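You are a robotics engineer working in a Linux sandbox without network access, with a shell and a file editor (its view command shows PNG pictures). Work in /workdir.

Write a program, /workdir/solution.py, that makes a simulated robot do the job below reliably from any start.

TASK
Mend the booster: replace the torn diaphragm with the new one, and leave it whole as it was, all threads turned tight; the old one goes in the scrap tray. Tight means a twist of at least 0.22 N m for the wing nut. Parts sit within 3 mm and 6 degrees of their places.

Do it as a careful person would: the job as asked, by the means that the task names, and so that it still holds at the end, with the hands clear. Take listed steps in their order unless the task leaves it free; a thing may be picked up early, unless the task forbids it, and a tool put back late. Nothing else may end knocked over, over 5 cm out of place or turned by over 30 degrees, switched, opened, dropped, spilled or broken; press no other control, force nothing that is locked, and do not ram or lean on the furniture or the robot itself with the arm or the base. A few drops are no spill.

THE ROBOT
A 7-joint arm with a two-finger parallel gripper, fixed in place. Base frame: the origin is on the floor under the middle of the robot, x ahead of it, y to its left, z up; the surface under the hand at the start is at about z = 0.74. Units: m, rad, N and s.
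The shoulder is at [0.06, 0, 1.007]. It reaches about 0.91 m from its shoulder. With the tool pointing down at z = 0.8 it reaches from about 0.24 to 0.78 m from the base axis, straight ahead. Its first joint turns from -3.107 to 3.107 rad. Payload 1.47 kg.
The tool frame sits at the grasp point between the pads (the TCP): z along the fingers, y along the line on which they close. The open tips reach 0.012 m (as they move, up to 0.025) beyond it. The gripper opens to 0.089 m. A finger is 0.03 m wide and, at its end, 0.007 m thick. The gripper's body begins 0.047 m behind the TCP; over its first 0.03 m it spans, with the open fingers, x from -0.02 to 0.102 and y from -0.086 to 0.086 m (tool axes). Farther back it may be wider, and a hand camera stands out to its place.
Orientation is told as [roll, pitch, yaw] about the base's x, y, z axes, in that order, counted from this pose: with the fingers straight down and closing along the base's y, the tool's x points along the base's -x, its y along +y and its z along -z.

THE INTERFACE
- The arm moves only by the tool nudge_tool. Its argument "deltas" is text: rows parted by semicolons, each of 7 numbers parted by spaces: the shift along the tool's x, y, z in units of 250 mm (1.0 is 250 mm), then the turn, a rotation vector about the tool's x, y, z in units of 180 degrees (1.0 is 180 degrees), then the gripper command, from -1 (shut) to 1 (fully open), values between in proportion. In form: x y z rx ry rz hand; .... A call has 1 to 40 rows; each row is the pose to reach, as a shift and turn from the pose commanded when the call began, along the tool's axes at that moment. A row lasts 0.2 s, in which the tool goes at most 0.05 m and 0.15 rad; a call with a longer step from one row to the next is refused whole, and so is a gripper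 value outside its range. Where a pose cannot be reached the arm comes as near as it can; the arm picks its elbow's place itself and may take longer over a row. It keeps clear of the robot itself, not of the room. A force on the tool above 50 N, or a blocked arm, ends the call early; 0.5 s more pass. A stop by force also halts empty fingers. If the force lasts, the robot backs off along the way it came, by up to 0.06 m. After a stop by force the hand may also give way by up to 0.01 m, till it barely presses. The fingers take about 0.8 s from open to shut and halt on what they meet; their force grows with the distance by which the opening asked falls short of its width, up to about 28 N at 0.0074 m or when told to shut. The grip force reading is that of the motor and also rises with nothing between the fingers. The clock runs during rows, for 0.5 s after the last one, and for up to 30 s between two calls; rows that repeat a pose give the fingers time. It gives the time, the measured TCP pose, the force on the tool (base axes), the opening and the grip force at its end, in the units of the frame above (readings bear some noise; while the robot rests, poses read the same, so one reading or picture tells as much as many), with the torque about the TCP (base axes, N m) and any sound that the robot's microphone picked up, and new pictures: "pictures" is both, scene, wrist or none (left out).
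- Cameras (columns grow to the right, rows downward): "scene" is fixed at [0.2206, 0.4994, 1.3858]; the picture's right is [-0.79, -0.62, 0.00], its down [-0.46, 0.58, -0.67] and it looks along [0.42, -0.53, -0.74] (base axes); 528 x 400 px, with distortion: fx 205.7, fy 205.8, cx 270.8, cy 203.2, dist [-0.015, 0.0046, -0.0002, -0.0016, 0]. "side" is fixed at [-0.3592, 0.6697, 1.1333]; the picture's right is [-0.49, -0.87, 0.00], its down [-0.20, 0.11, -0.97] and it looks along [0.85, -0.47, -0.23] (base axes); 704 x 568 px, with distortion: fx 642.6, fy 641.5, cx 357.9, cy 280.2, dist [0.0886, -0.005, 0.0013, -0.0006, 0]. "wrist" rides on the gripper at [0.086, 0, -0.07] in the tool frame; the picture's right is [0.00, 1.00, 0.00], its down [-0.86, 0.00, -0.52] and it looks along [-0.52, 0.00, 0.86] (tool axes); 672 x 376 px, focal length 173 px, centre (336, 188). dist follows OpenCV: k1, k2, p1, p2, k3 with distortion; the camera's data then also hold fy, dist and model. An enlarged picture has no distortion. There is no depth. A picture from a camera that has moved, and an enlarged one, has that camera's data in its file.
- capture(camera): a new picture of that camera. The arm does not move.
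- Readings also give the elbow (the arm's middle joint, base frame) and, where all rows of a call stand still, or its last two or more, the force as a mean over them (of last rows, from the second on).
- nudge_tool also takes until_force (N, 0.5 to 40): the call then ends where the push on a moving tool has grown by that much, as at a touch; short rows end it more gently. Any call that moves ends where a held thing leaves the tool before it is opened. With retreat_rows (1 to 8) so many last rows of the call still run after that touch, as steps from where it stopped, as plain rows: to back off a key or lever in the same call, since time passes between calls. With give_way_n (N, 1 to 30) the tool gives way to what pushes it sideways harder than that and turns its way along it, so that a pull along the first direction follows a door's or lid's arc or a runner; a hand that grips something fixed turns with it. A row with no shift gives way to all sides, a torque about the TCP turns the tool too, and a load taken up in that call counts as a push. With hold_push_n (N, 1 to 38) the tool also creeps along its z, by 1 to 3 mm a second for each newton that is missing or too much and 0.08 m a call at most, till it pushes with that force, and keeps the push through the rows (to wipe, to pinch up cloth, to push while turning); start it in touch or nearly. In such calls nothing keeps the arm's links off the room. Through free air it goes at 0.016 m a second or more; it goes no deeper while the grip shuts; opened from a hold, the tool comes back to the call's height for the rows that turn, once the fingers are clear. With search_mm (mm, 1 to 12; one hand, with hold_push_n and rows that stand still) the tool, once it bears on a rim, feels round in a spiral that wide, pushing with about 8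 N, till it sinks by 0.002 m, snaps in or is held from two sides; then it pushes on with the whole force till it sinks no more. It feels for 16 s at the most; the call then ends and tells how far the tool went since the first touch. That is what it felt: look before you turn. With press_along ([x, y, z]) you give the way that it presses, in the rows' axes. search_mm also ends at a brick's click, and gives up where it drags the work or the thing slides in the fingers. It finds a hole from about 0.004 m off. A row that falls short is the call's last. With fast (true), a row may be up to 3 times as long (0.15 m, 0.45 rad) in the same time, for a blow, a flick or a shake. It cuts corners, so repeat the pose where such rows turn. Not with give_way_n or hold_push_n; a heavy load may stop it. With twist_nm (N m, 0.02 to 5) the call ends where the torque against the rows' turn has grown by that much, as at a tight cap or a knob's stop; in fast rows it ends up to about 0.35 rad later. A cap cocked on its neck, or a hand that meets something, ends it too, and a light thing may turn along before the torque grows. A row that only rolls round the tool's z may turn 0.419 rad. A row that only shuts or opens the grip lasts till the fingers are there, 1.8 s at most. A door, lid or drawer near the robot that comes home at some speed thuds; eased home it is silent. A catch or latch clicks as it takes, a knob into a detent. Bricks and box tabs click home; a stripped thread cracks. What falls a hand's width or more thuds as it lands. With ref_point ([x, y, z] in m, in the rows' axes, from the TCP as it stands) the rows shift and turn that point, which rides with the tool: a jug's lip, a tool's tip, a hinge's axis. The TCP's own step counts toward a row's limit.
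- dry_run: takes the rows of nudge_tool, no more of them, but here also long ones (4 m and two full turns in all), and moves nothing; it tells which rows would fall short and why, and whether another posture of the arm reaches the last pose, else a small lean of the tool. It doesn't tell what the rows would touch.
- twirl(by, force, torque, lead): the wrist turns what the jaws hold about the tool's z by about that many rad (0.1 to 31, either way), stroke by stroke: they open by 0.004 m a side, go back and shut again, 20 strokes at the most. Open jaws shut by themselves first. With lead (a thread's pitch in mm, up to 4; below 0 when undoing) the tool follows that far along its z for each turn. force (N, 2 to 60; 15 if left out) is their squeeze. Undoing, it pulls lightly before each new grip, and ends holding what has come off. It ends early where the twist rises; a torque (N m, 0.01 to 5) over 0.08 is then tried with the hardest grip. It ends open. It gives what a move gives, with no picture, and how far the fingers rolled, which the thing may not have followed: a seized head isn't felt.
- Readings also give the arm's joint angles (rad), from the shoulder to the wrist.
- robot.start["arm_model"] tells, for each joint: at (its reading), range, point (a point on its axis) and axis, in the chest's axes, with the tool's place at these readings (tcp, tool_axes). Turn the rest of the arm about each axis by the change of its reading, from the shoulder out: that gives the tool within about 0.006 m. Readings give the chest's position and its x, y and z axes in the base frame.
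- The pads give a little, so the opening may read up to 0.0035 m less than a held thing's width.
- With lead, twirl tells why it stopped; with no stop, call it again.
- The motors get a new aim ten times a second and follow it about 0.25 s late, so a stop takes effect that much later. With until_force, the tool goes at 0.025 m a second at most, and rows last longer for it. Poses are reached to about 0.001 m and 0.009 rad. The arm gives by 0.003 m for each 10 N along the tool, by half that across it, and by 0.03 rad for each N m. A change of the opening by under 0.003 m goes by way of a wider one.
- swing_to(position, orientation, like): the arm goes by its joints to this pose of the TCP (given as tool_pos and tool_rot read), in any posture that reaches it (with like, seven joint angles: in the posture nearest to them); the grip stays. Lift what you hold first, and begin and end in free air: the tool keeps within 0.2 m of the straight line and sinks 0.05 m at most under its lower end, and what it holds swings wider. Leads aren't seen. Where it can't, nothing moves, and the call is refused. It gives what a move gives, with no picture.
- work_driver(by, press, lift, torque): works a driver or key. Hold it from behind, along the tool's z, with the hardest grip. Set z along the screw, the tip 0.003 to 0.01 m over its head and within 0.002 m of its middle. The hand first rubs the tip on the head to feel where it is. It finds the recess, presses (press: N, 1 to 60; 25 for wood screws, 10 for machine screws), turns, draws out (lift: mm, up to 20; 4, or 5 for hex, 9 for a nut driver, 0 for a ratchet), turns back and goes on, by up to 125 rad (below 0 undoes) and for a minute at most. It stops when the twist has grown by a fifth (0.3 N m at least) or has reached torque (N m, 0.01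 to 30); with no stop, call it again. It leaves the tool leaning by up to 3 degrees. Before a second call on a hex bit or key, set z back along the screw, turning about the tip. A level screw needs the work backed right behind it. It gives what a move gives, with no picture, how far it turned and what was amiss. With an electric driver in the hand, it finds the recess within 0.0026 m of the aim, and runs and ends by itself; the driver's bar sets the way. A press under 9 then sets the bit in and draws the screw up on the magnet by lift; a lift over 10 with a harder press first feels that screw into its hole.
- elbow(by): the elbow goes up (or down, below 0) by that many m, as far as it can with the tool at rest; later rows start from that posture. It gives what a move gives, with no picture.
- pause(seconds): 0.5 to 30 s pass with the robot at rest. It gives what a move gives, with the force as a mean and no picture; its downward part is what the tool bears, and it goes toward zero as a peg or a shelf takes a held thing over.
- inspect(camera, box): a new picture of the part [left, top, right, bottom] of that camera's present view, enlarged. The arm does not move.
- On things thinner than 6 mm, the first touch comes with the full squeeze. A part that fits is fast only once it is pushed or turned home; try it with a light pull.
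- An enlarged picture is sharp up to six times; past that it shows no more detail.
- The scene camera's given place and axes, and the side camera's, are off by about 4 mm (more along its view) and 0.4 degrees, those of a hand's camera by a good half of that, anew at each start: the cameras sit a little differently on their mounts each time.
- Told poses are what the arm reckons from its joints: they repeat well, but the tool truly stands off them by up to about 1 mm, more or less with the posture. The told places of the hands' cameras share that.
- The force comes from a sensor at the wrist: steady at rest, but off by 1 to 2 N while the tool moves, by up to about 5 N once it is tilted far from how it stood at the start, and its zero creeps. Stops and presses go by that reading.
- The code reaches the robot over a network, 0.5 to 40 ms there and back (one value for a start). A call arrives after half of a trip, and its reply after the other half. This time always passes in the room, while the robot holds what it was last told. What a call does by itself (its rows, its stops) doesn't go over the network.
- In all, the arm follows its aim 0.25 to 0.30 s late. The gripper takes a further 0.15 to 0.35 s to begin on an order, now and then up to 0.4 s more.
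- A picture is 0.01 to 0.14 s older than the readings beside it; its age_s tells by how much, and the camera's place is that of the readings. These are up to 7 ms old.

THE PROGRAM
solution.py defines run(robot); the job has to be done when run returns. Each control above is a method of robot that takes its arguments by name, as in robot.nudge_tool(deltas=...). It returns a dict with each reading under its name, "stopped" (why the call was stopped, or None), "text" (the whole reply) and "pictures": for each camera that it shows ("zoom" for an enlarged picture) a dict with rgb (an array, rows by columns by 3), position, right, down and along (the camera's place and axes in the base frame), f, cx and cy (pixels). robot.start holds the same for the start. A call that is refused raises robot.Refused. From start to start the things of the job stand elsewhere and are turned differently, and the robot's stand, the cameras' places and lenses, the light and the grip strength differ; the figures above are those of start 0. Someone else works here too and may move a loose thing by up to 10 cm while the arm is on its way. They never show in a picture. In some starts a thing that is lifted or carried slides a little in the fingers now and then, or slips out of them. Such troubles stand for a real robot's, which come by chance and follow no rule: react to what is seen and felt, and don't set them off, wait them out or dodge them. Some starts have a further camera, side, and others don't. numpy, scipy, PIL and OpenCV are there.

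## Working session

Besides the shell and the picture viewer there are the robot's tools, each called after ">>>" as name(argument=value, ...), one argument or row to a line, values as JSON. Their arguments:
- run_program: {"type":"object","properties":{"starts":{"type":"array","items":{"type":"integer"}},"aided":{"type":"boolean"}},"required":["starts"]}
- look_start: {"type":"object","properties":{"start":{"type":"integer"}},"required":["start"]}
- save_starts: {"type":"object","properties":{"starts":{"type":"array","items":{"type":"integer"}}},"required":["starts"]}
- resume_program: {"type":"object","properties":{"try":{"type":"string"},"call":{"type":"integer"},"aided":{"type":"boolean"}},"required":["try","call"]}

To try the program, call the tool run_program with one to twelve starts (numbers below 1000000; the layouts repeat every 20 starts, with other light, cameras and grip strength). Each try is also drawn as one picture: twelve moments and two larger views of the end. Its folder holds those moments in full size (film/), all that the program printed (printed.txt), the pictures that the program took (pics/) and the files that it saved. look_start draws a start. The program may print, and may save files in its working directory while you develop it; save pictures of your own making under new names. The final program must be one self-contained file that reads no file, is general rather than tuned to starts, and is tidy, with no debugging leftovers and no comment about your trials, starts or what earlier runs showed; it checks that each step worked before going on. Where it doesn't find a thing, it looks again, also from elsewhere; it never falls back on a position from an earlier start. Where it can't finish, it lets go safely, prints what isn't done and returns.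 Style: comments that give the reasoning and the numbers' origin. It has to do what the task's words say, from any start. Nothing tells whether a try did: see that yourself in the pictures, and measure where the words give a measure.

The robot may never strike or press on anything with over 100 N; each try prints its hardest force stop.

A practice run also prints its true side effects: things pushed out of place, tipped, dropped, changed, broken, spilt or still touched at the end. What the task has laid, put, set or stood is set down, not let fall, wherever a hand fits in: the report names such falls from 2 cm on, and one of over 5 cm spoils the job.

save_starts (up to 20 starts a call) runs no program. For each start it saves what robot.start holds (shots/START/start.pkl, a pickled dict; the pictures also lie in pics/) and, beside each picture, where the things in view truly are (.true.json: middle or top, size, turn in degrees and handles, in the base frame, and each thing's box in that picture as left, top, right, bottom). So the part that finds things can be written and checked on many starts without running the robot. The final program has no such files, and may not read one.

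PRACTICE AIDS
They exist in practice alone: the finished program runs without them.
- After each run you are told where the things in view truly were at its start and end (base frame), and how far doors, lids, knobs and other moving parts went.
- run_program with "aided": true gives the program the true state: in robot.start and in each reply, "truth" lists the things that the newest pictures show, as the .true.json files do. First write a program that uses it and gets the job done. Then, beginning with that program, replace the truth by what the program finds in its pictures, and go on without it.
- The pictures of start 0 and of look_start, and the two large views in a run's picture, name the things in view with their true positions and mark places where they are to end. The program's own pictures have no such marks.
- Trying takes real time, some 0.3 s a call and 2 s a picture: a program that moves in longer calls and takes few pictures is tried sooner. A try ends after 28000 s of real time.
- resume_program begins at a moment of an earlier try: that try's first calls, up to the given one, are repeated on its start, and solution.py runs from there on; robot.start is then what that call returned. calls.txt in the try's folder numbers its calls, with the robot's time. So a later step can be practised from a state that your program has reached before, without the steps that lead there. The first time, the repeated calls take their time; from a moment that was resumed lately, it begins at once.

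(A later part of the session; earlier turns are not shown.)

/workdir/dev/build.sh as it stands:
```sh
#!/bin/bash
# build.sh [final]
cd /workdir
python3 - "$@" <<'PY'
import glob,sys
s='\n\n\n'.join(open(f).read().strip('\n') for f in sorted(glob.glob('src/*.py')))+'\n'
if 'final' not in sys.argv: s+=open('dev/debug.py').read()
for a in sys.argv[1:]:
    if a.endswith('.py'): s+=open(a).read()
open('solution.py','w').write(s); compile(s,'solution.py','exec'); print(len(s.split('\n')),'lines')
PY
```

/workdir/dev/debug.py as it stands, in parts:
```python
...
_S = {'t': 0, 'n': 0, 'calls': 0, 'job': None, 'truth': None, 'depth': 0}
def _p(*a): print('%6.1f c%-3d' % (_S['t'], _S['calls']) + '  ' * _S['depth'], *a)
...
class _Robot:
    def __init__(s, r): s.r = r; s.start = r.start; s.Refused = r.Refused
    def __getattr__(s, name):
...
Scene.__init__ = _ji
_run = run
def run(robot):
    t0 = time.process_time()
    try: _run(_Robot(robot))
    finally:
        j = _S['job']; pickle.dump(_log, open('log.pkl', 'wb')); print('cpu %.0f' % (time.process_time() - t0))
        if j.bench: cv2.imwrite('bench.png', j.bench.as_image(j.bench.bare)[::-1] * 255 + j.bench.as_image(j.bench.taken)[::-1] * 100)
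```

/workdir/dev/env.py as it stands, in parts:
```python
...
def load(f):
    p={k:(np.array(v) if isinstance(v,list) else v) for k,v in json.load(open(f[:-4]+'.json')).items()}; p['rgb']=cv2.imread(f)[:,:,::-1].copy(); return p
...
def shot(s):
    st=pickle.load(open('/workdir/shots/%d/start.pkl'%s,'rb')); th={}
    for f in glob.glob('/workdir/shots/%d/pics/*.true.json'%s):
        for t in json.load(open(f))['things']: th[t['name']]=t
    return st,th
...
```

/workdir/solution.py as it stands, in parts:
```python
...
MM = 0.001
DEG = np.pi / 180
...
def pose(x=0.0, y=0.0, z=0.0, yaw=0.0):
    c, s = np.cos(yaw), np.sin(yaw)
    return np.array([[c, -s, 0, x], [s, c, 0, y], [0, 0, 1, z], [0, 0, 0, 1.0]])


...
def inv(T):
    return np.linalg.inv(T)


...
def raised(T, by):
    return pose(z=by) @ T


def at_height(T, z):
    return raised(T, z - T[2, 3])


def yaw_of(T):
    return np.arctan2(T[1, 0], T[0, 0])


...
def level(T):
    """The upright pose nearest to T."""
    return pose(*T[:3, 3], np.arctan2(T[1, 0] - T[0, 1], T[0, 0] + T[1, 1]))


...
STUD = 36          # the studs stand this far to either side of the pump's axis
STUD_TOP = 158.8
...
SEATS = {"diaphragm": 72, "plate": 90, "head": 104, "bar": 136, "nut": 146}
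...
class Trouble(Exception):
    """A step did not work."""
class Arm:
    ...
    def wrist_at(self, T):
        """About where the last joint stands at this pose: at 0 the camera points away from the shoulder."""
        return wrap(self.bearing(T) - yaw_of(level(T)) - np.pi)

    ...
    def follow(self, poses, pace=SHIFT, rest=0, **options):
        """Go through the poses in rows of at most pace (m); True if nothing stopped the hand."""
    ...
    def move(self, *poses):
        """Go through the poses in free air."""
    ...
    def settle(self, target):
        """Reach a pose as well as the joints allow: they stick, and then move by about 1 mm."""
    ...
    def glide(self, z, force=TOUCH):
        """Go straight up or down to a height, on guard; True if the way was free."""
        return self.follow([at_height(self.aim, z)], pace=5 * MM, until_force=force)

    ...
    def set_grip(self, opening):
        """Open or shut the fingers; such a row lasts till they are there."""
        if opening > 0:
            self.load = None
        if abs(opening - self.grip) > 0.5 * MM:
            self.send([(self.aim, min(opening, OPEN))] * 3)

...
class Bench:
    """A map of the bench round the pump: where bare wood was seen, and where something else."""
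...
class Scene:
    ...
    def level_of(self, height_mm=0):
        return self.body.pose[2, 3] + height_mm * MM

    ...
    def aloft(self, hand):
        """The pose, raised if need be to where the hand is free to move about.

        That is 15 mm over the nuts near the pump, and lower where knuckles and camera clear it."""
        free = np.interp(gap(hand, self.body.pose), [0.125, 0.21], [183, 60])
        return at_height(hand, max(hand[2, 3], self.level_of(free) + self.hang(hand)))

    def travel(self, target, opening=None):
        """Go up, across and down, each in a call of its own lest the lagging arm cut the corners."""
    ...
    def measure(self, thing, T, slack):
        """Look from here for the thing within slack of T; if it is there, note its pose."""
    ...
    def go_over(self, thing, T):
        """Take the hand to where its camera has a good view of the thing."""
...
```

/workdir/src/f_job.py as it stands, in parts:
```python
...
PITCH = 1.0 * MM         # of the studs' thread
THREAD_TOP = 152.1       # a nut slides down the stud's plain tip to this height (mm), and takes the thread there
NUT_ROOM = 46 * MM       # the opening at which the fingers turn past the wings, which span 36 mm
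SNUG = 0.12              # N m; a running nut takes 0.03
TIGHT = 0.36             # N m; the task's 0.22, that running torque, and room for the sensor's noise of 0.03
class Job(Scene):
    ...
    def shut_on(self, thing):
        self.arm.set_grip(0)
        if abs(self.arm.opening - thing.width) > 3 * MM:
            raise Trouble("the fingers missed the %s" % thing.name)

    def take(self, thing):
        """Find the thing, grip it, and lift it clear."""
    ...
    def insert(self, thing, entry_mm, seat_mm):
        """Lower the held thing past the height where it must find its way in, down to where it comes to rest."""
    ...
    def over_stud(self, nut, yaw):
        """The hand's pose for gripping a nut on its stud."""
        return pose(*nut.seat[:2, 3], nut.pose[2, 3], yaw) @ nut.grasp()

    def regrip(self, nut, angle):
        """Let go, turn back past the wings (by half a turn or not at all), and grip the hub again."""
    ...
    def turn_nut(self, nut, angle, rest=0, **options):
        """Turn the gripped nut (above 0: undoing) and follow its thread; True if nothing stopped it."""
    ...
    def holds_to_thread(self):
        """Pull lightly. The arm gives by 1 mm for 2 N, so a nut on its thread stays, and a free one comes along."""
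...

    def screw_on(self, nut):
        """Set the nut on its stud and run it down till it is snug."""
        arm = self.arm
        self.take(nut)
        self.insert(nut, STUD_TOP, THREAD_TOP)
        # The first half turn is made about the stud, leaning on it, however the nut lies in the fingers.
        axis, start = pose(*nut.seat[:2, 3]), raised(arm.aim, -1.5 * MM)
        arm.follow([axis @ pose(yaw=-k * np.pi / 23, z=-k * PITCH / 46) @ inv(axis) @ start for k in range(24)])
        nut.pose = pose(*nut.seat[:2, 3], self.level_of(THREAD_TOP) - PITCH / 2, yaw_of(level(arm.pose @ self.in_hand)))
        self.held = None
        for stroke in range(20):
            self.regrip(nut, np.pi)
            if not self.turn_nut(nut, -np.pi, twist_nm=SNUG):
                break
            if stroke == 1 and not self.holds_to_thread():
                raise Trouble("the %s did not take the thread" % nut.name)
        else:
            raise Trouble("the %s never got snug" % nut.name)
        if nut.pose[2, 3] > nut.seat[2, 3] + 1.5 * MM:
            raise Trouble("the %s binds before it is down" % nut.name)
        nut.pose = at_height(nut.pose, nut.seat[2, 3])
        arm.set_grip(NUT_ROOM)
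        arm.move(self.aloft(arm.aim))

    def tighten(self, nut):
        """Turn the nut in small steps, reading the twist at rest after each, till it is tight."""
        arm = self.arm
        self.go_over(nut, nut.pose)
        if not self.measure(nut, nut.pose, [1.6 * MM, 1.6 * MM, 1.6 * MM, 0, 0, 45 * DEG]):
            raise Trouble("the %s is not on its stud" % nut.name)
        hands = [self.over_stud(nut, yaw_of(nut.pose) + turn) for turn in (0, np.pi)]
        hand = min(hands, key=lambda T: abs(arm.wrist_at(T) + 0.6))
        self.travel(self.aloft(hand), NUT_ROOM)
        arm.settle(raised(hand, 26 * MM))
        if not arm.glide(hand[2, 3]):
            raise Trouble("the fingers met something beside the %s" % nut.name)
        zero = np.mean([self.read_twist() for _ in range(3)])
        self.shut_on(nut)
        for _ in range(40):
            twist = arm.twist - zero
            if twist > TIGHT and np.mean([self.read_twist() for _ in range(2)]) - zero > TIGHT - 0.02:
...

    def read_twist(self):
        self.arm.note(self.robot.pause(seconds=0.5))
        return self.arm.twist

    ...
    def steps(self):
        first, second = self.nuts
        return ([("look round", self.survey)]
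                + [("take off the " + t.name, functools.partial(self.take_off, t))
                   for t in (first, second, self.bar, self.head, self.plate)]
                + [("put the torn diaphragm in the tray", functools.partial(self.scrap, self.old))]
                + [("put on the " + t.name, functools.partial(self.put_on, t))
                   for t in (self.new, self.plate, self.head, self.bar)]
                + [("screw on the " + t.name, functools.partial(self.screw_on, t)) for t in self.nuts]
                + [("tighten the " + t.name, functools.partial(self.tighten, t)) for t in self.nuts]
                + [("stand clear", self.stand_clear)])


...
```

View /workdir/runs/010_start0/film.png

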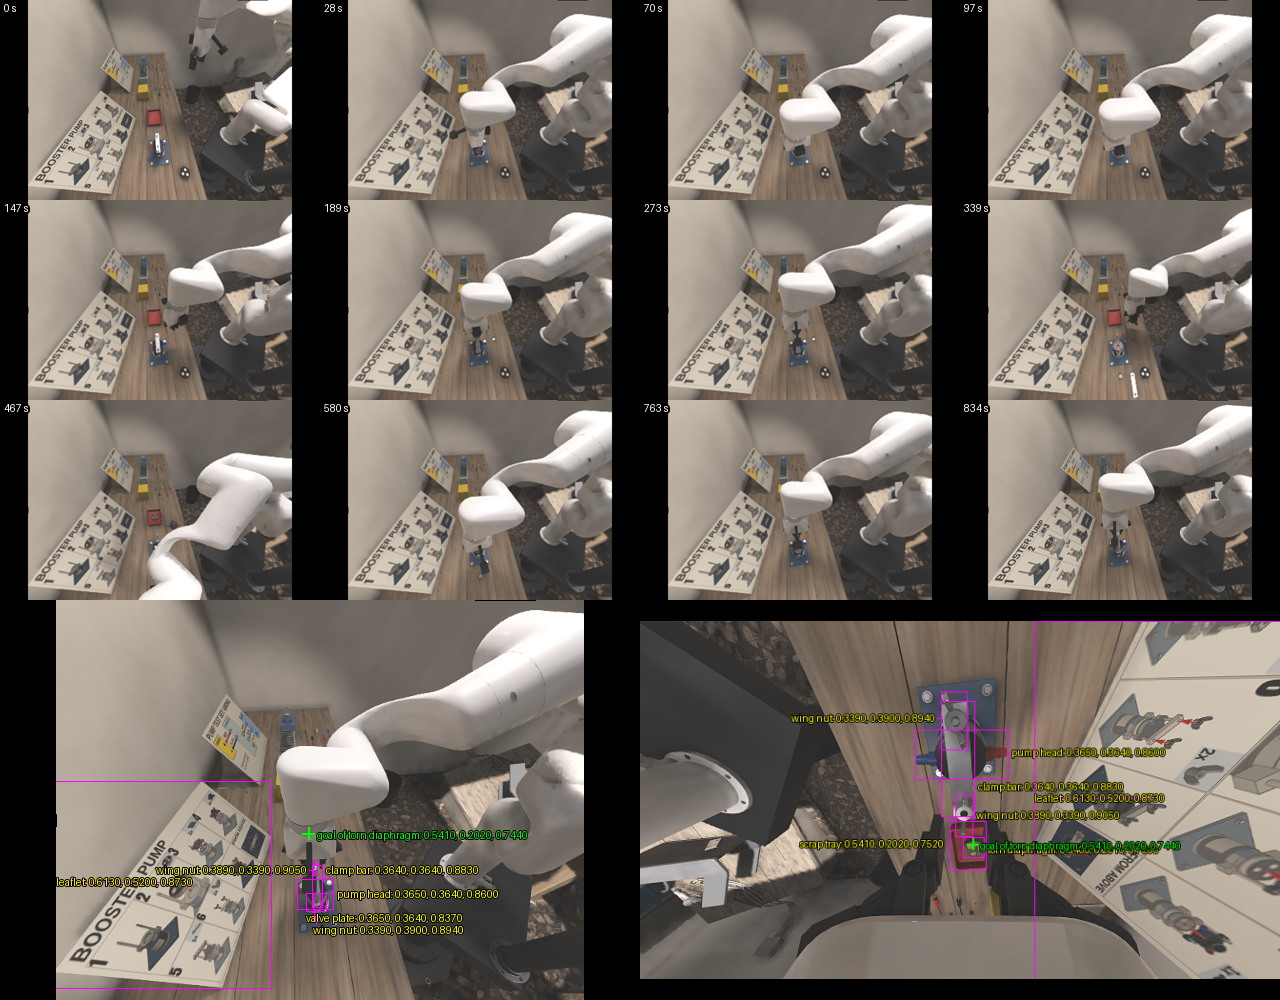

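```bash
cd /workdir; sed -n 76,178p runs/010_start0/printed.txt | cut -c1-190; sed -n 280,290p runs/010_start0/calls.txt | cut -c1-150; cat dev/env.py
```

```text
 271.4 c109     glide 0.9348 -> True (36.1 0.0 194.3 y1.3 t0.3) F[ 0.  -0.1 -0.2] Tz-0.01 w14.4 j7 -1.56
 271.4 c109   park second wing nut
 275.8 c111     set_down (-120.0 0.0 0.0 y-0.1 t0.0)
 275.8 c112           locate v13 NUT (-119.5 -0.0 183.2 y-16.9 t0.2) q0.80 moved [  0.38   0.06   0.57  -0.02  -0.16 -16.96]
 275.8 c112           locate v13 NUT (-115.4 0.3 177.7 y-17.6 t0.7) q0.56 moved [  4.58   0.37  -4.89   0.11   0.71 -17.64]
 275.8 c112       check_hold  ->  [  1.    -0.13 -26.99  -0.11   0.02 -17.02] truth [0.337, 0.25, 0.751] y-45.0 t0 [0.279, 0.449, 0.933] y117.0 t0
 284.5 c115       touch_down 0.7674 -> True (-120.6 0.3 27.7 y16.8 t0.4) F[ 0.2 -0.4  0.5] Tz0.00 w14.4 j7 -1.26
 287.8 c117   find second wing nut
 291.0 c119       locate v14 NUT (-120.1 0.0 0.0 y-0.3 t0.0) q0.69 moved [-0.07  0.05  0.    0.    0.   -0.21]
 291.0 c119 take_off clamp bar
 291.0 c120   take clamp bar
 291.0 c120     find clamp bar
 294.4 c122         locate v16 BAR (0.5 0.0 136.0 y0.1 t0.0) q0.81 moved [0.52 0.01 0.   0.   0.   0.12]
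 294.4 c122     best_grasp clamp bar ->  (0.5 0.0 163.0 y0.1 t0.0) w40
 298.5 c125     settle (0.5 0.0 179.0 y0.1 t0.0) ->  (0.8 -0.2 179.3 y-0.1 t0.2) F[0.2 0.  0. ] Tz0.00 w39.6 j7 -1.45
 299.8 c126     glide 0.9034 -> True (1.1 -0.2 162.4 y-0.1 t0.2) F[ 0.2 -0.1  0. ] Tz0.00 w39.6 j7 -1.44
 301.4 c127     shut_on clamp bar ->  (1.2 -0.2 163.6 y-0.1 t0.2) F[ 0. -0.  0.] Tz0.00 w20.1 j7 -1.44
 303.4 c128     glide 0.9349 -> True (0.9 0.2 194.5 y-0.1 t0.2) F[-0.1 -0.1 -0.6] Tz0.00 w20.1 j7 -1.46
 303.4 c128   park clamp bar
 307.6 c130     set_down (-160.0 -60.0 0.0 y0.2 t0.0)
 307.6 c131           locate v17 BAR (-159.4 -60.9 116.3 y-0.1 t0.7) q0.83 moved [ 0.77 -0.11 -0.69  0.   -0.67 -0.18]
 307.6 c131           locate v17 BAR (-158.0 -61.0 114.6 y0.1 t1.8) q0.71 moved [ 2.04 -0.13 -2.4   0.   -1.84 -0.02]
 307.6 c131       check_hold  ->  [  0.09  -0.11 -28.26  -0.    -0.49   0.05] truth [0.207, 0.434, 0.862] y-45.0 t0
 312.9 c133       touch_down 0.7687 -> True (-159.3 -59.8 28.0 y-0.1 t0.3) F[0.2 0.2 1.4] Tz0.01 w20.1 j7 -0.86
 316.0 c135   find clamp bar
 319.3 c138       locate v18 BAR (-160.0 -60.0 0.0 y0.2 t0.0) q0.66 moved [-0.05 -0.02  0.    0.    0.   -0.07]
 319.3 c138 take_off pump head
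 319.3 c139   take pump head
 319.3 c139     find pump head
 322.7 c141         locate v20 HEAD (0.2 -0.0 104.0 y0.0 t0.0) q0.74 moved [ 0.16 -0.03  0.    0.    0.    0.04]
 322.7 c141     best_grasp pump head ->  (0.2 -0.0 152.8 y0.0 t0.0) w48
 326.6 c144     settle (0.2 -0.0 168.6 y0.0 t0.0) ->  (0.7 0.3 168.1 y0.0 t0.2) F[0.7 0.4 0.4] Tz0.00 w48.0 j7 -1.44
 327.9 c145     glide 0.8932 -> True (0.6 -0.4 152.0 y0.0 t0.2) F[ 0.2 -0.2  0. ] Tz0.00 w48.0 j7 -1.43
 329.7 c146     shut_on pump head ->  (0.6 0.4 152.1 y0.0 t0.2) F[0.2 0.2 0.1] Tz0.00 w27.9 j7 -1.43
 332.9 c147     glide 0.9554 -> True (0.6 0.3 214.5 y0.0 t0.2) F[ 0.3 -0.3 -0.6] Tz-0.01 w27.9 j7 -1.47
 332.9 c147   park pump head
 340.4 c150     set_down (160.0 -120.0 0.0 y-180.0 t0.0)
 340.4 c151           locate v21 HEAD (159.7 -120.4 74.0 y-179.7 t0.3) q0.73 moved [ 0.07 -0.05 -0.41  0.   -0.25 -0.09]
 340.4 c151           locate v21 HEAD (159.7 -120.4 74.0 y-179.7 t0.3) q0.73 moved [ 0.07 -0.05 -0.41  0.   -0.25 -0.09]
 340.4 c151       check_hold  ->  [ -0.22  -0.05 -48.48   0.17  -0.25  -0.06] truth [0.393, 0.166, 0.83] y135.0 t0
 345.4 c153       touch_down 0.7889 -> True (160.6 -119.9 48.2 y-180.0 t0.2) F[ 0.  -0.1 -0.2] Tz0.00 w27.9 j7 1.28
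 348.1 c155   find pump head
 351.0 c158       locate v22 HEAD (160.7 -119.8 0.0 y180.0 t0.0) q0.70 moved [-0.72 -0.16  0.    0.    0.   -0.07]
 351.0 c158 take_off valve plate
 351.0 c159   take valve plate
 351.0 c159     find valve plate
 357.4 c162         locate v24 PLATE (0.2 0.2 90.0 y-0.0 t0.0) q0.82 moved [ 0.21  0.24  0.    0.    0.   -0.01]
 357.4 c162     best_grasp valve plate ->  (0.2 0.2 114.3 y-0.0 t0.0) w72
 361.2 c165     settle (0.2 0.2 134.3 y-0.0 t0.0) ->  (0.6 0.1 134.0 y-0.1 t0.3) F[ 0.1 -0.2 -0.1] Tz-0.01 w72.0 j7 -1.40
 362.6 c166     glide 0.8547 -> True (0.6 0.1 114.0 y-0.2 t0.4) F[ 0.2 -0.2  0.1] Tz0.00 w72.0 j7 -1.38
 364.6 c167     shut_on valve plate ->  (0.4 0.3 114.1 y-0.1 t0.2) F[0.2 0.  0.1] Tz0.00 w51.9 j7 -1.39
 368.3 c168     glide 0.9315 -> True (0.5 0.3 190.9 y0.0 t0.2) F[ 0.2 -0.2 -0.7] Tz0.00 w51.9 j7 -1.46
 368.3 c168   park valve plate
 372.6 c170     set_down (-220.0 20.0 0.0 y0.1 t0.0)
 372.6 c171           locate v25 PLATE (-219.7 19.7 59.4 y0.1 t0.1) q0.81 moved [ 0.14 -0.14  0.52  0.   -0.09 -0.02]
 372.6 c171           locate v25 PLATE (-219.6 19.7 59.4 y0.1 t0.1) q0.80 moved [ 0.2  -0.14  0.46  0.   -0.14 -0.02]
 372.6 c171       check_hold  ->  [ -0.02  -0.14 -23.54   0.23  -0.03   0.08] truth [0.222, 0.533, 0.806] y-45.0 t0
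 377.4 c173       touch_down 0.7640 -> True (-219.5 20.7 24.2 y-0.1 t0.3) F[0.3 0.  0.4] Tz0.00 w51.9 j7 -0.79
 380.1 c175   find valve plate
 382.8 c178       locate v26 PLATE (-219.4 20.4 0.0 y-0.0 t0.0) q0.81 moved [ 0.59  0.41  0.    0.    0.   -0.13]
 382.8 c178 scrap torn diaphragm
 382.8 c178   take torn diaphragm
 382.8 c178     find torn diaphragm
 386.1 c180         locate v27 OLD_DIAPHRAGM (0.3 0.0 72.0 y0.1 t0.0) q0.64 moved [0.29 0.03 0.   0.   0.   0.07]
 386.1 c180     best_grasp torn diaphragm ->  (0.3 0.0 103.3 y0.1 t0.0) w72
 390.4 c183     settle (0.3 0.0 120.3 y0.1 t0.0) ->  (0.7 -0.2 120.5 y0.0 t0.1) F[0.1 0.3 0.1] Tz0.00 w71.7 j7 -1.39
 391.7 c184     glide 0.8437 -> True (0.5 0.1 103.5 y0.0 t0.1) F[0.7 0.1 0.1] Tz0.00 w71.7 j7 -1.37
 394.0 c185     shut_on torn diaphragm ->  (0.3 -0.1 103.7 y0.0 t0.1) F[0.2 0.1 0.2] Tz0.00 w51.9 j7 -1.37
 398.6 c186     glide 0.9389 -> True (0.6 0.1 198.4 y0.0 t0.1) F[ 0.5  0.2 -0.7] Tz0.00 w51.9 j7 -1.46
 398.6 c186   find scrap tray
 405.6 c190       locate v28 TRAY (239.5 9.2 0.0 y0.0 t0.0) q0.49 moved [2.99 2.14 0.   0.   0.   0.46]
 409.0 c191   set_down (239.5 9.2 4.0 y135.1 t0.0)
 409.0 c192         locate v29 OLD_DIAPHRAGM (239.5 9.3 61.5 y135.1 t1.9) q0.78 moved [-0.1  -0.09  1.03  0.   -1.76 -0.06]
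 409.0 c192         locate v29 OLD_DIAPHRAGM (239.5 9.2 61.5 y135.1 t1.9) q0.78 moved [-0.11 -0.09  1.04  0.   -1.74 -0.06]
 409.0 c192     check_hold  ->  [  0.26  -0.09 -30.63   0.12  -1.76   0.01] truth [0.54, 0.202, 0.809] y90.0 t0
 413.8 c194     touch_down 0.7751 -> True (240.1 10.0 36.0 y135.0 t1.9) F[0.5 0.2 0.6] Tz0.00 w51.9 j7 2.02
 416.5 c196   find torn diaphragm
 419.7 c198       locate v30 OLD_DIAPHRAGM (239.0 8.2 4.0 y135.1 t0.0) q0.67 moved [-0.3   1.03  0.    0.    0.    0.06]
 419.7 c199     locate v31 TRAY (239.2 9.2 0.0 y-0.0 t0.0) q0.45 moved [-0.24  0.02  0.    0.    0.   -0.03]
 419.7 c199 put_on new diaphragm
 419.7 c199   take new diaphragm
 419.7 c199     find new diaphragm
 426.1 c202         locate v32 NEW_DIAPHRAGM (-121.2 -125.4 0.0 y14.4 t0.0) q0.76 moved [ 0.46  1.59  0.    0.    0.   -0.01]
 426.1 c202     best_grasp new diaphragm ->  (-121.2 -125.4 31.3 y14.4 t0.0) w72
 432.6 c206     settle (-121.2 -125.4 48.3 y14.4 t0.0) ->  (-120.2 -125.0 48.1 y14.5 t0.1) F[ 0.3 -0.2 -0.1] Tz0.00 w72.0 j7 -1.34
 434.0 c207     glide 0.7717 -> True (-120.5 -125.1 31.1 y14.5 t0.1) F[0.5 0.1 0.5] Tz0.00 w72.0 j7 -1.29
 435.8 c208     shut_on new diaphragm ->  (-121.2 -124.9 30.8 y14.5 t0.1) F[0.3 0.1 0.3] Tz0.00 w51.6 j7 -1.29
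 436.7 c209     glide 0.7817 -> True (-121.4 -125.3 41.4 y14.5 t0.1) F[ 0.3  0.1 -0.3] Tz0.00 w51.6 j7 -1.32
 436.7 c209   insert new diaphragm 78.5000 72.0000
 441.2 c212         locate v33 NEW_DIAPHRAGM (1.0 0.1 183.3 y-0.1 t1.5) q0.81 moved [ 0.2  -0.21  0.85 -0.   -1.59 -0.06]
 441.2 c212         locate v33 NEW_DIAPHRAGM (1.3 0.1 183.1 y-0.1 t1.8) q0.80 moved [ 0.47 -0.2   0.55  0.   -1.83 -0.02]
 441.2 c212     check_hold  ->  [  0.39  -0.21 -29.92  -0.11  -1.53  -0.13] truth [0.365, 0.364, 0.931] y75.0 t0
 443.5 c214     settle (0.4 0.1 196.7 y0.1 t1.5) ->  (0.2 0.2 197.4 y0.1 t1.6) F[ 0.7  0.3 -0.6] Tz0.00 w51.6 j7 -1.50
 447.4 c215     glide 0.8569 -> True (0.4 0.1 115.8 y-0.0 t1.5) F[ 0.3  0.1 -0.8] Tz0.00 w51.6 j7 -1.47
 447.4 c216         locate v34 NEW_DIAPHRAGM (-0.0 0.1 85.8 y-0.2 t0.3) q0.84 moved [-0.01  0.01 -0.01  0.   -0.03 -0.07]
 447.4 c216         locate v34 NEW_DIAPHRAGM (-0.0 0.1 85.8 y-0.2 t0.3) q0.84 moved [-0.    0.01 -0.01  0.   -0.04 -0.04]
 447.4 c216     check_hold  ->  [  0.39  -0.2  -29.93  -0.11  -1.56  -0.2 ] truth [0.364, 0.364, 0.834] y75.0 t2
 449.7 c218     settle (0.4 0.1 116.4 y0.2 t1.6) ->  (0.1 0.3 116.9 y0.5 t1.5) F[ 0.4  0.3 -0.5] Tz0.00 w51.6 j7 -1.48
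 452.4 c219     touch_down 0.8489 -> True (0.4 0.4 105.5 y0.5 t1.5) F[ 0.5 -0.2 -0.5] Tz0.00 w51.6 j7 -1.47
 454.5 c220     touch_down 0.8439 -> True (0.4 0.6 103.7 y0.5 t1.4) F[0.2 0.1 0.7] Tz0.00 w51.6 j7 -1.47
 460.1 c225     locate v35 NEW_DIAPHRAGM (-0.1 0.3 73.3 y1.0 t1.3) q0.90 moved [-0.24 -0.23 -0.42  0.01 -1.05  0.71]
 460.1 c225 put_on valve plate
 460.1 c225   take valve plate
280 550.9 s nudge_tool
281 552.0 s nudge_tool
282 554.0 s nudge_tool
283 554.9 s nudge_tool
284 555.0 s inspect
285 560.0 s nudge_tool
286 561.4 s nudge_tool
287 561.4 s inspect
288 563.7 s nudge_tool
289 564.6 s nudge_tool
290 566.2 s nudge_tool
import sys,json,glob,os,pickle,time
for _f in sorted(glob.glob('/workdir/src/*.py')): exec(compile(open(_f).read(),_f,'exec'))
np.set_printoptions(suppress=True,precision=4,linewidth=200)
def load(f):
    p={k:(np.array(v) if isinstance(v,list) else v) for k,v in json.load(open(f[:-4]+'.json')).items()}; p['rgb']=cv2.imread(f)[:,:,::-1].copy(); return p
def draw(view,items,scale=1.0,gain=None,text=None):
    im=view.smooth[:,:,::-1]; gain=gain or min(3,200/np.percentile(im,95)); im=cv2.resize(np.clip(im*gain,0,255).astype('u1'),None,fx=scale,fy=scale,interpolation=cv2.INTER_CUBIC)
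    for it in items:
        shape,T=it[:2]; sh=view.outline(shape,T,it[2] if len(it)>2 else ())
        for p in view.project(apply(T,shape.points[sh])):
            q=(p+0.5)*scale-0.5; cv2.circle(im,(int(q[0]*16),int(q[1]*16)),12,(0,255,0),-1,cv2.LINE_AA,4)
    if text: cv2.putText(im,text,(4,16),0,0.55,(0,255,255),1,cv2.LINE_AA)
    return im
def sheet(ims,cols,out='/workdir/v/a.png',w=None):
    if w: ims=[cv2.resize(i,(w,int(i.shape[0]*w/i.shape[1])),interpolation=cv2.INTER_AREA) for i in ims]
    H=max(i.shape[0] for i in ims); W=max(i.shape[1] for i in ims)
    ims=[cv2.copyMakeBorder(i,0,H-i.shape[0],0,W-i.shape[1],0) for i in ims]
    while len(ims)%cols: ims.append(np.zeros_like(ims[0]))
    cv2.imwrite(out,np.vstack([np.hstack(ims[i:i+cols]) for i in range(0,len(ims),cols)]))
CAM0=FLIP@np.array([[0, -0.8561, -0.5168, 0.0857], [1, 0, 0, 0], [0, -0.5168, 0.8561, -0.0705], [0, 0, 0, 1]])
def campose(p):
    T=np.eye(4); T[:3,:3]=Rotation.from_matrix(np.c_[p['right'],p['down'],p['along']]).as_matrix(); T[:3,3]=p['position']; return T
def oldview(f,M=np.eye(4),opening=0.0888,off=(0.0002,0.001,0)):
    p=load(f); T=campose(p); T[:3,3]-=off
    return View(p,T@inv(CAM0),opening,CAM0@M,np.array([1.05,1,0.97]))
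def shot(s):
    st=pickle.load(open('/workdir/shots/%d/start.pkl'%s,'rb')); th={}
    for f in glob.glob('/workdir/shots/%d/pics/*.true.json'%s):
        for t in json.load(open(f))['things']: th[t['name']]=t
    return st,th
def tpose(t,dz=0):
    c=t.get('centre') or t['top']; return pose(c[0],c[1],0.74,t['yaw']*DEG)
```

```bash
cd /workdir
python3 - <<'E'
s=open('/workdir/dev/debug.py').read()
s=s.replace("_run = run\n", '''def _state(j):
    return dict(calls=_S['calls'], n=_S['n'], start={k: v for k, v in _S['start'].items() if k not in ('pictures', 'truth')},
        picture={k: v for k, v in j.picture.items() if k != 'rgb'},
        job={k: getattr(j, k) for k in ('mount', 'white')}, arm={k: v for k, v in j.arm.__dict__.items() if k != 'robot'},
        things=[{k: v for k, v in t.__dict__.items() if k != 'shape'} for t in j.things],
        bench=None if j.bench is None else (np.packbits(j.bench.bare), np.packbits(j.bench.taken)))
_steps = Job.steps
def _st2(self):
    def wrapped(i, f):
        def g():
            if i not in _S.setdefault('dumped', set()) and not self.held:
                _S['dumped'].add(i); pickle.dump(_state(self), open('state%02d.pkl' % i, 'wb')); _p('== step', i)
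            return f()
        return g
    return [(n, wrapped(i, f)) for i, (n, f) in enumerate(_steps(self))][_S.get('first', 0):]
Job.steps = _st2
_run = run
''').replace("    t0 = time.process_time()\n","    t0 = time.process_time(); _S.setdefault('start', robot.start)\n")
s=s.replace("def __init__(s, r): s.r = r; s.start = r.start;","def __init__(s, r): s.r = r; s.start = _S['start'];")
open('/workdir/dev/debug.py','w').write(s)
E
cat > dev/resume.py <<'E'
# resume.py RUN STEP [extra.py...] : build a solution.py that goes on from that step
import sys,pickle,base64,glob,subprocess
run=glob.glob('/workdir/runs/%s*'%sys.argv[1])[0]; i=int(sys.argv[2])
raw=open('%s/state%02d.pkl'%(run,i),'rb').read(); st=pickle.loads(raw)
open('/tmp/resume_part.py','w').write('''
import base64
_R = pickle.loads(base64.b64decode(%r))
_S.update(first=%d, calls=_R['calls'], n=_R['n'], start=dict(_R['start'], pictures={'wrist': dict(_R['picture'], rgb=np.full((376, 672, 3), 100, 'u1'))}))
_ji2 = Job.__init__
def _ji3(self, robot):
    _ji2(self, robot); self.__dict__.update(_R['job']); self.arm.__dict__.update(_R['arm'])
    for t, d in zip(self.things, _R['things']):
        t.__dict__.update({k: v for k, v in d.items() if k not in ('width', 'tips', 'period')})
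    if _R['bench']:
        self.bench = Bench(self.body.pose); n = len(self.bench.bare)
        self.bench.bare, self.bench.taken = (np.unpackbits(b)[:n].astype(bool) for b in _R['bench'])
Job.__init__ = _ji3
'''%(base64.b64encode(raw),i))
subprocess.run(['/workdir/dev/build.sh','/tmp/resume_part.py']+sys.argv[3:]); print('resume',run.split('/')[-1],'call',st['calls'])
E
python3 - <<'E'
import re
p='/workdir/src/f_job.py'; s=open(p).read()
a=s.index("    def screw_on(self, nut):"); b=s.index("    def read_twist(self):")
new='''    def screw_on(self, nut):
        """Set the nut on its stud and run it down to the bar by counted turns.

        The bar rests on the head's boss alone, so a nut that went on till it met resistance would tip it."""
        arm = self.arm
        self.take(nut)
        self.insert(nut, STUD_TOP, THREAD_TOP)
        # The first half turn is made about the stud, leaning on it, however the nut lies in the fingers.
        axis, start = pose(*nut.seat[:2, 3]), raised(arm.aim, -1.5 * MM)
        arm.follow([axis @ pose(yaw=-k * np.pi / 23, z=-k * PITCH / 46) @ inv(axis) @ start for k in range(24)])
        nut.pose = pose(*nut.seat[:2, 3], self.level_of(THREAD_TOP) - PITCH / 2, yaw_of(level(arm.pose @ self.in_hand)))
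        self.held = None
        for _ in range(3):
            self.regrip(nut, np.pi)
            if not self.turn_nut(nut, -np.pi, twist_nm=SNUG):
                raise Trouble("the %s is cocked on its stud" % nut.name)
            if self.holds_to_thread():
                break
            nut.pose = at_height(nut.pose, self.level_of(THREAD_TOP))
        else:
            raise Trouble("the %s did not take the thread" % nut.name)
        while nut.pose[2, 3] > nut.seat[2, 3] + PITCH / 2:
            self.regrip(nut, np.pi)
            if not self.turn_nut(nut, -np.pi, twist_nm=SNUG):
                break
        if nut.pose[2, 3] > nut.seat[2, 3] + 1.5 * MM:
            raise Trouble("the %s binds before it is down" % nut.name)
        arm.set_grip(NUT_ROOM)
        arm.move(self.aloft(arm.aim))

    def tighten(self, nut, goal):
        """Turn the nut in small steps, reading the twist at rest after each, till that reaches the goal."""
        arm = self.arm
        self.go_over(nut, nut.pose)
        if not self.measure(nut, nut.pose, [1.6 * MM, 1.6 * MM, 1.6 * MM, 0, 0, 45 * DEG]):
            raise Trouble("the %s is not on its stud" % nut.name)
        hands = [self.over_stud(nut, yaw_of(nut.pose) + turn) for turn in (0, np.pi)]
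        hand = min(hands, key=lambda T: abs(arm.wrist_at(T) + 0.6))
        self.travel(self.aloft(hand), NUT_ROOM)
        arm.settle(raised(hand, 26 * MM))
        if not arm.glide(hand[2, 3]):
            raise Trouble("the fingers met something beside the %s" % nut.name)
        zero = np.mean([self.read_twist() for _ in range(3)])
        self.shut_on(nut)
        for _ in range(60):
            twist = arm.twist - zero
            if twist > goal and np.mean([self.read_twist() for _ in range(2)]) - zero > goal - 0.02:
                arm.set_grip(NUT_ROOM)
                arm.move(self.aloft(arm.aim))
                return
            if arm.wrist_at(arm.aim) > arm.WRIST_ROOM - 0.2:
                self.regrip(nut, np.pi)
            # The twist grows by about 0.7 N m a radian, so these steps do not overshoot.
            self.turn_nut(nut, -np.clip(goal - twist, 0.04, 0.25), rest=2)
        raise Trouble("the %s does not get tight" % nut.name)

'''
s=s[:a]+new+s[b:]
s=s.replace('''[("tighten the " + t.name, functools.partial(self.tighten, t)) for t in self.nuts]''','''[("tighten the " + t.name, functools.partial(self.tighten, t, goal)) for goal in (SNUG, TIGHT, TIGHT) for t in self.nuts]''')
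open(p,'w').write(s)
E
python3 - <<'E'
# hand-made state for run 010 at call 284
import sys; sys.path.insert(0,'/workdir/dev')
exec(open('/workdir/dev/env.py').read())
L=pickle.load(open('/workdir/runs/010_start0/log.pkl','rb'))
st,_=shot(0)
v={e[1]:e for e in L if e[0]=='view'}; loc={}
for e in L:
    if e[0]=='locate': loc[e[1]]=e
class R: start=st
j=Job(R)
body=pose(0.36331,0.3644,0.74043,-44.7*DEG)
j.body.pose=body
for t,seat in ((j.old,'diaphragm'),(j.new,'diaphragm'),(j.plate,'plate'),(j.head,'head'),(j.bar,'bar')): t.pose=t.seat=body@pose(z=SEATS[seat]*MM)
j.old.pose=loc[30][4]; j.tray.pose=loc[31][4]
for nut,side,n in zip(j.nuts,(-1,1),(11,14)): nut.seat=body@pose(side*STUD*MM,0,0.146); nut.pose=loc[n][4]
j.arm.pose=j.arm.aim=v[44][3]; j.arm.wrist=-1.45
b=cv2.imread('/workdir/runs/010_start0/bench.png',0)[::-1].ravel()
state=dict(calls=284,n=44,start={k:x for k,x in st.items() if k not in('pictures','truth')},picture={k:x for k,x in j.picture.items() if k!='rgb'},
 job=dict(mount=v[44][5],white=v[44][6]),arm={k:x for k,x in j.arm.__dict__.items() if k!='robot'},things=[{k:x for k,x in t.__dict__.items() if k!='shape'} for t in j.things],bench=(np.packbits(b==255),np.packbits(b==100)))
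pickle.dump(state,open('/workdir/runs/010_start0/state11.pkl','wb')); print([n for n,_ in j.steps()][11])
E
python3 dev/resume.py 010 11
```

```text
screw on the first wing nut
1431 lines
resume 010_start0 call 284
```

>>> resume_program(
  try="010_start0",
  call=284,
  aided=true,
)

```text
start 0: the program ran to its end; ended at 1012 s after 245 calls; force stops 0; side effects: none; picture: runs/011_start0/film.png
truly, at the start (base frame, m): diaphragm middle [0.189, 0.36, 0.749], turned 89.0 degrees; valve plate middle [0.364, 0.364, 0.837], turned -45.0 degrees; pump head middle [0.364, 0.364, 0.86], turned -45.0 degrees; clamp bar middle [0.364, 0.364, 0.881], turned -45.0 degrees; wing nut middle [0.339, 0.39, 0.897], turned -45.0 degrees; wing nut middle [0.39, 0.339, 0.897], turned -45.0 degrees; torn diaphragm middle [0.364, 0.364, 0.821], turned -45.0 degrees; scrap top [0.541, 0.202, 0.744], turned -45.0 degrees
truly, at the end (base frame, m): diaphragm middle [0.364, 0.364, 0.821], turned 76.0 degrees; valve plate middle [0.365, 0.364, 0.837], turned -45.0 degrees; pump head middle [0.364, 0.365, 0.86], turned -45.0 degrees; clamp bar middle [0.364, 0.364, 0.881], turned -45.0 degrees; wing nut middle [0.339, 0.39, 0.897], turned 57.0 degrees; wing nut middle [0.39, 0.339, 0.897], turned 80.0 degrees; torn diaphragm middle [0.54, 0.201, 0.753], turned 90.0 degrees; scrap top [0.541, 0.202, 0.744], turned -45.0 degrees; scrap tray middle [0.541, 0.202, 0.752], turned -45.0 degrees
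.4 y-22.1 t0.0) q0.82 moved [ 0.23  0.12 -0.17  0.    0.   19.13]
 943.7 c483   settle (36.0 0.0 199.9 y-22.1 t0.0) ->  (36.0 -0.7 200.1 y-22.0 t0.3) F[0. 0. 0.] Tz0.00 w45.9 j7 -1.17
 945.4 c484   glide 0.9143 -> True (35.9 -0.5 174.2 y-22.0 t0.4) F[-0.5 -0.3  0. ] Tz0.00 w45.9 j7 -1.16
 950.5 c488   shut_on second wing nut ->  (36.1 -0.1 174.4 y-22.0 t0.3) F[0.5 0.4 0.4] Tz-0.04 w14.7 j7 -1.16
 951.6 c489   turn_nut second wing nut -0.2500 -> True (36.3 -0.3 174.3 y-36.7 t0.2) F[2.  1.2 0.5] Tz-0.04 w14.4 j7 -0.90
 952.8 c490   turn_nut second wing nut -0.2500 -> True (36.2 -0.2 174.3 y-50.2 t0.2) F[0.4 0.3 0.5] Tz0.23 w14.4 j7 -0.67
 953.9 c491   turn_nut second wing nut -0.1267 -> True (36.1 -0.3 174.3 y-57.4 t0.1) F[ 0.2 -0.2  0.5] Tz0.21 w14.4 j7 -0.54
 955.1 c492   turn_nut second wing nut -0.1467 -> True (36.1 -0.3 174.3 y-65.9 t0.1) F[ 0.3 -0.3  0.7] Tz0.53 w14.7 j7 -0.39
 959.7 c496 == step 17
 959.7 c496 tighten first wing nut 0.3600
 962.8 c498     locate v53 NUT (-35.6 0.1 145.5 y-70.0 t0.0) q0.77 moved [-0.04  0.08 -0.84  0.    0.   20.72]
 968.2 c501   settle (-36.0 0.0 199.0 y-70.0 t0.0) ->  (-36.4 0.3 198.9 y-70.3 t0.1) F[-0.3 -0.1  0.2] Tz0.00 w45.6 j7 -0.16
 969.9 c502   glide 0.9134 -> True (-36.4 0.4 172.9 y-70.3 t0.1) F[-0.1  0.1  0.4] Tz0.00 w45.6 j7 -0.15
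 975.0 c506   shut_on first wing nut ->  (-35.9 0.6 173.4 y-70.3 t0.1) F[ 0.6 -0.2  0.3] Tz-0.01 w14.7 j7 -0.15
 976.9 c507   turn_nut first wing nut -0.2500 -> True (-35.9 0.3 173.4 y-84.7 t0.0) F[ 0.6  0.2 -0. ] Tz-0.09 w14.4 j7 0.10
 978.1 c508   turn_nut first wing nut -0.2500 -> True (-36.1 0.2 173.6 y-97.5 t0.0) F[ 1.2 -0.  -2.9] Tz0.75 w15.3 j7 0.32
 984.0 c512 == step 18
 984.0 c512 tighten second wing nut 0.3600
 990.2 c515     locate v54 NUT (36.2 -0.1 146.5 y-46.4 t0.0) q0.78 moved [-0.   -0.    0.2   0.    0.   20.02]
 994.5 c517   settle (36.0 0.0 200.0 y-46.4 t0.0) ->  (36.1 0.6 200.6 y-46.3 t0.3) F[-0.1  0.2  0.1] Tz0.01 w45.9 j7 -0.74
 996.3 c518   glide 0.9144 -> True (36.2 0.1 174.5 y-46.3 t0.3) F[-0.1  0.2  0.2] Tz0.01 w45.9 j7 -0.74
1001.4 c522   shut_on second wing nut ->  (36.1 0.0 174.7 y-46.3 t0.3) F[-0.5 -0.   0.4] Tz0.02 w14.7 j7 -0.74
1002.5 c523   turn_nut second wing nut -0.2500 -> True (36.1 0.1 174.6 y-60.7 t0.4) F[-0.   0.3  0.2] Tz-0.04 w14.4 j7 -0.49
1003.7 c524   turn_nut second wing nut -0.2500 -> True (36.1 0.0 174.6 y-74.1 t0.4) F[ 0.2 -1.   0.6] Tz0.65 w14.7 j7 -0.25
1008.4 c528 == step 19
1008.4 c528 stand_clear 
The booster is mended.
cpu 4
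```

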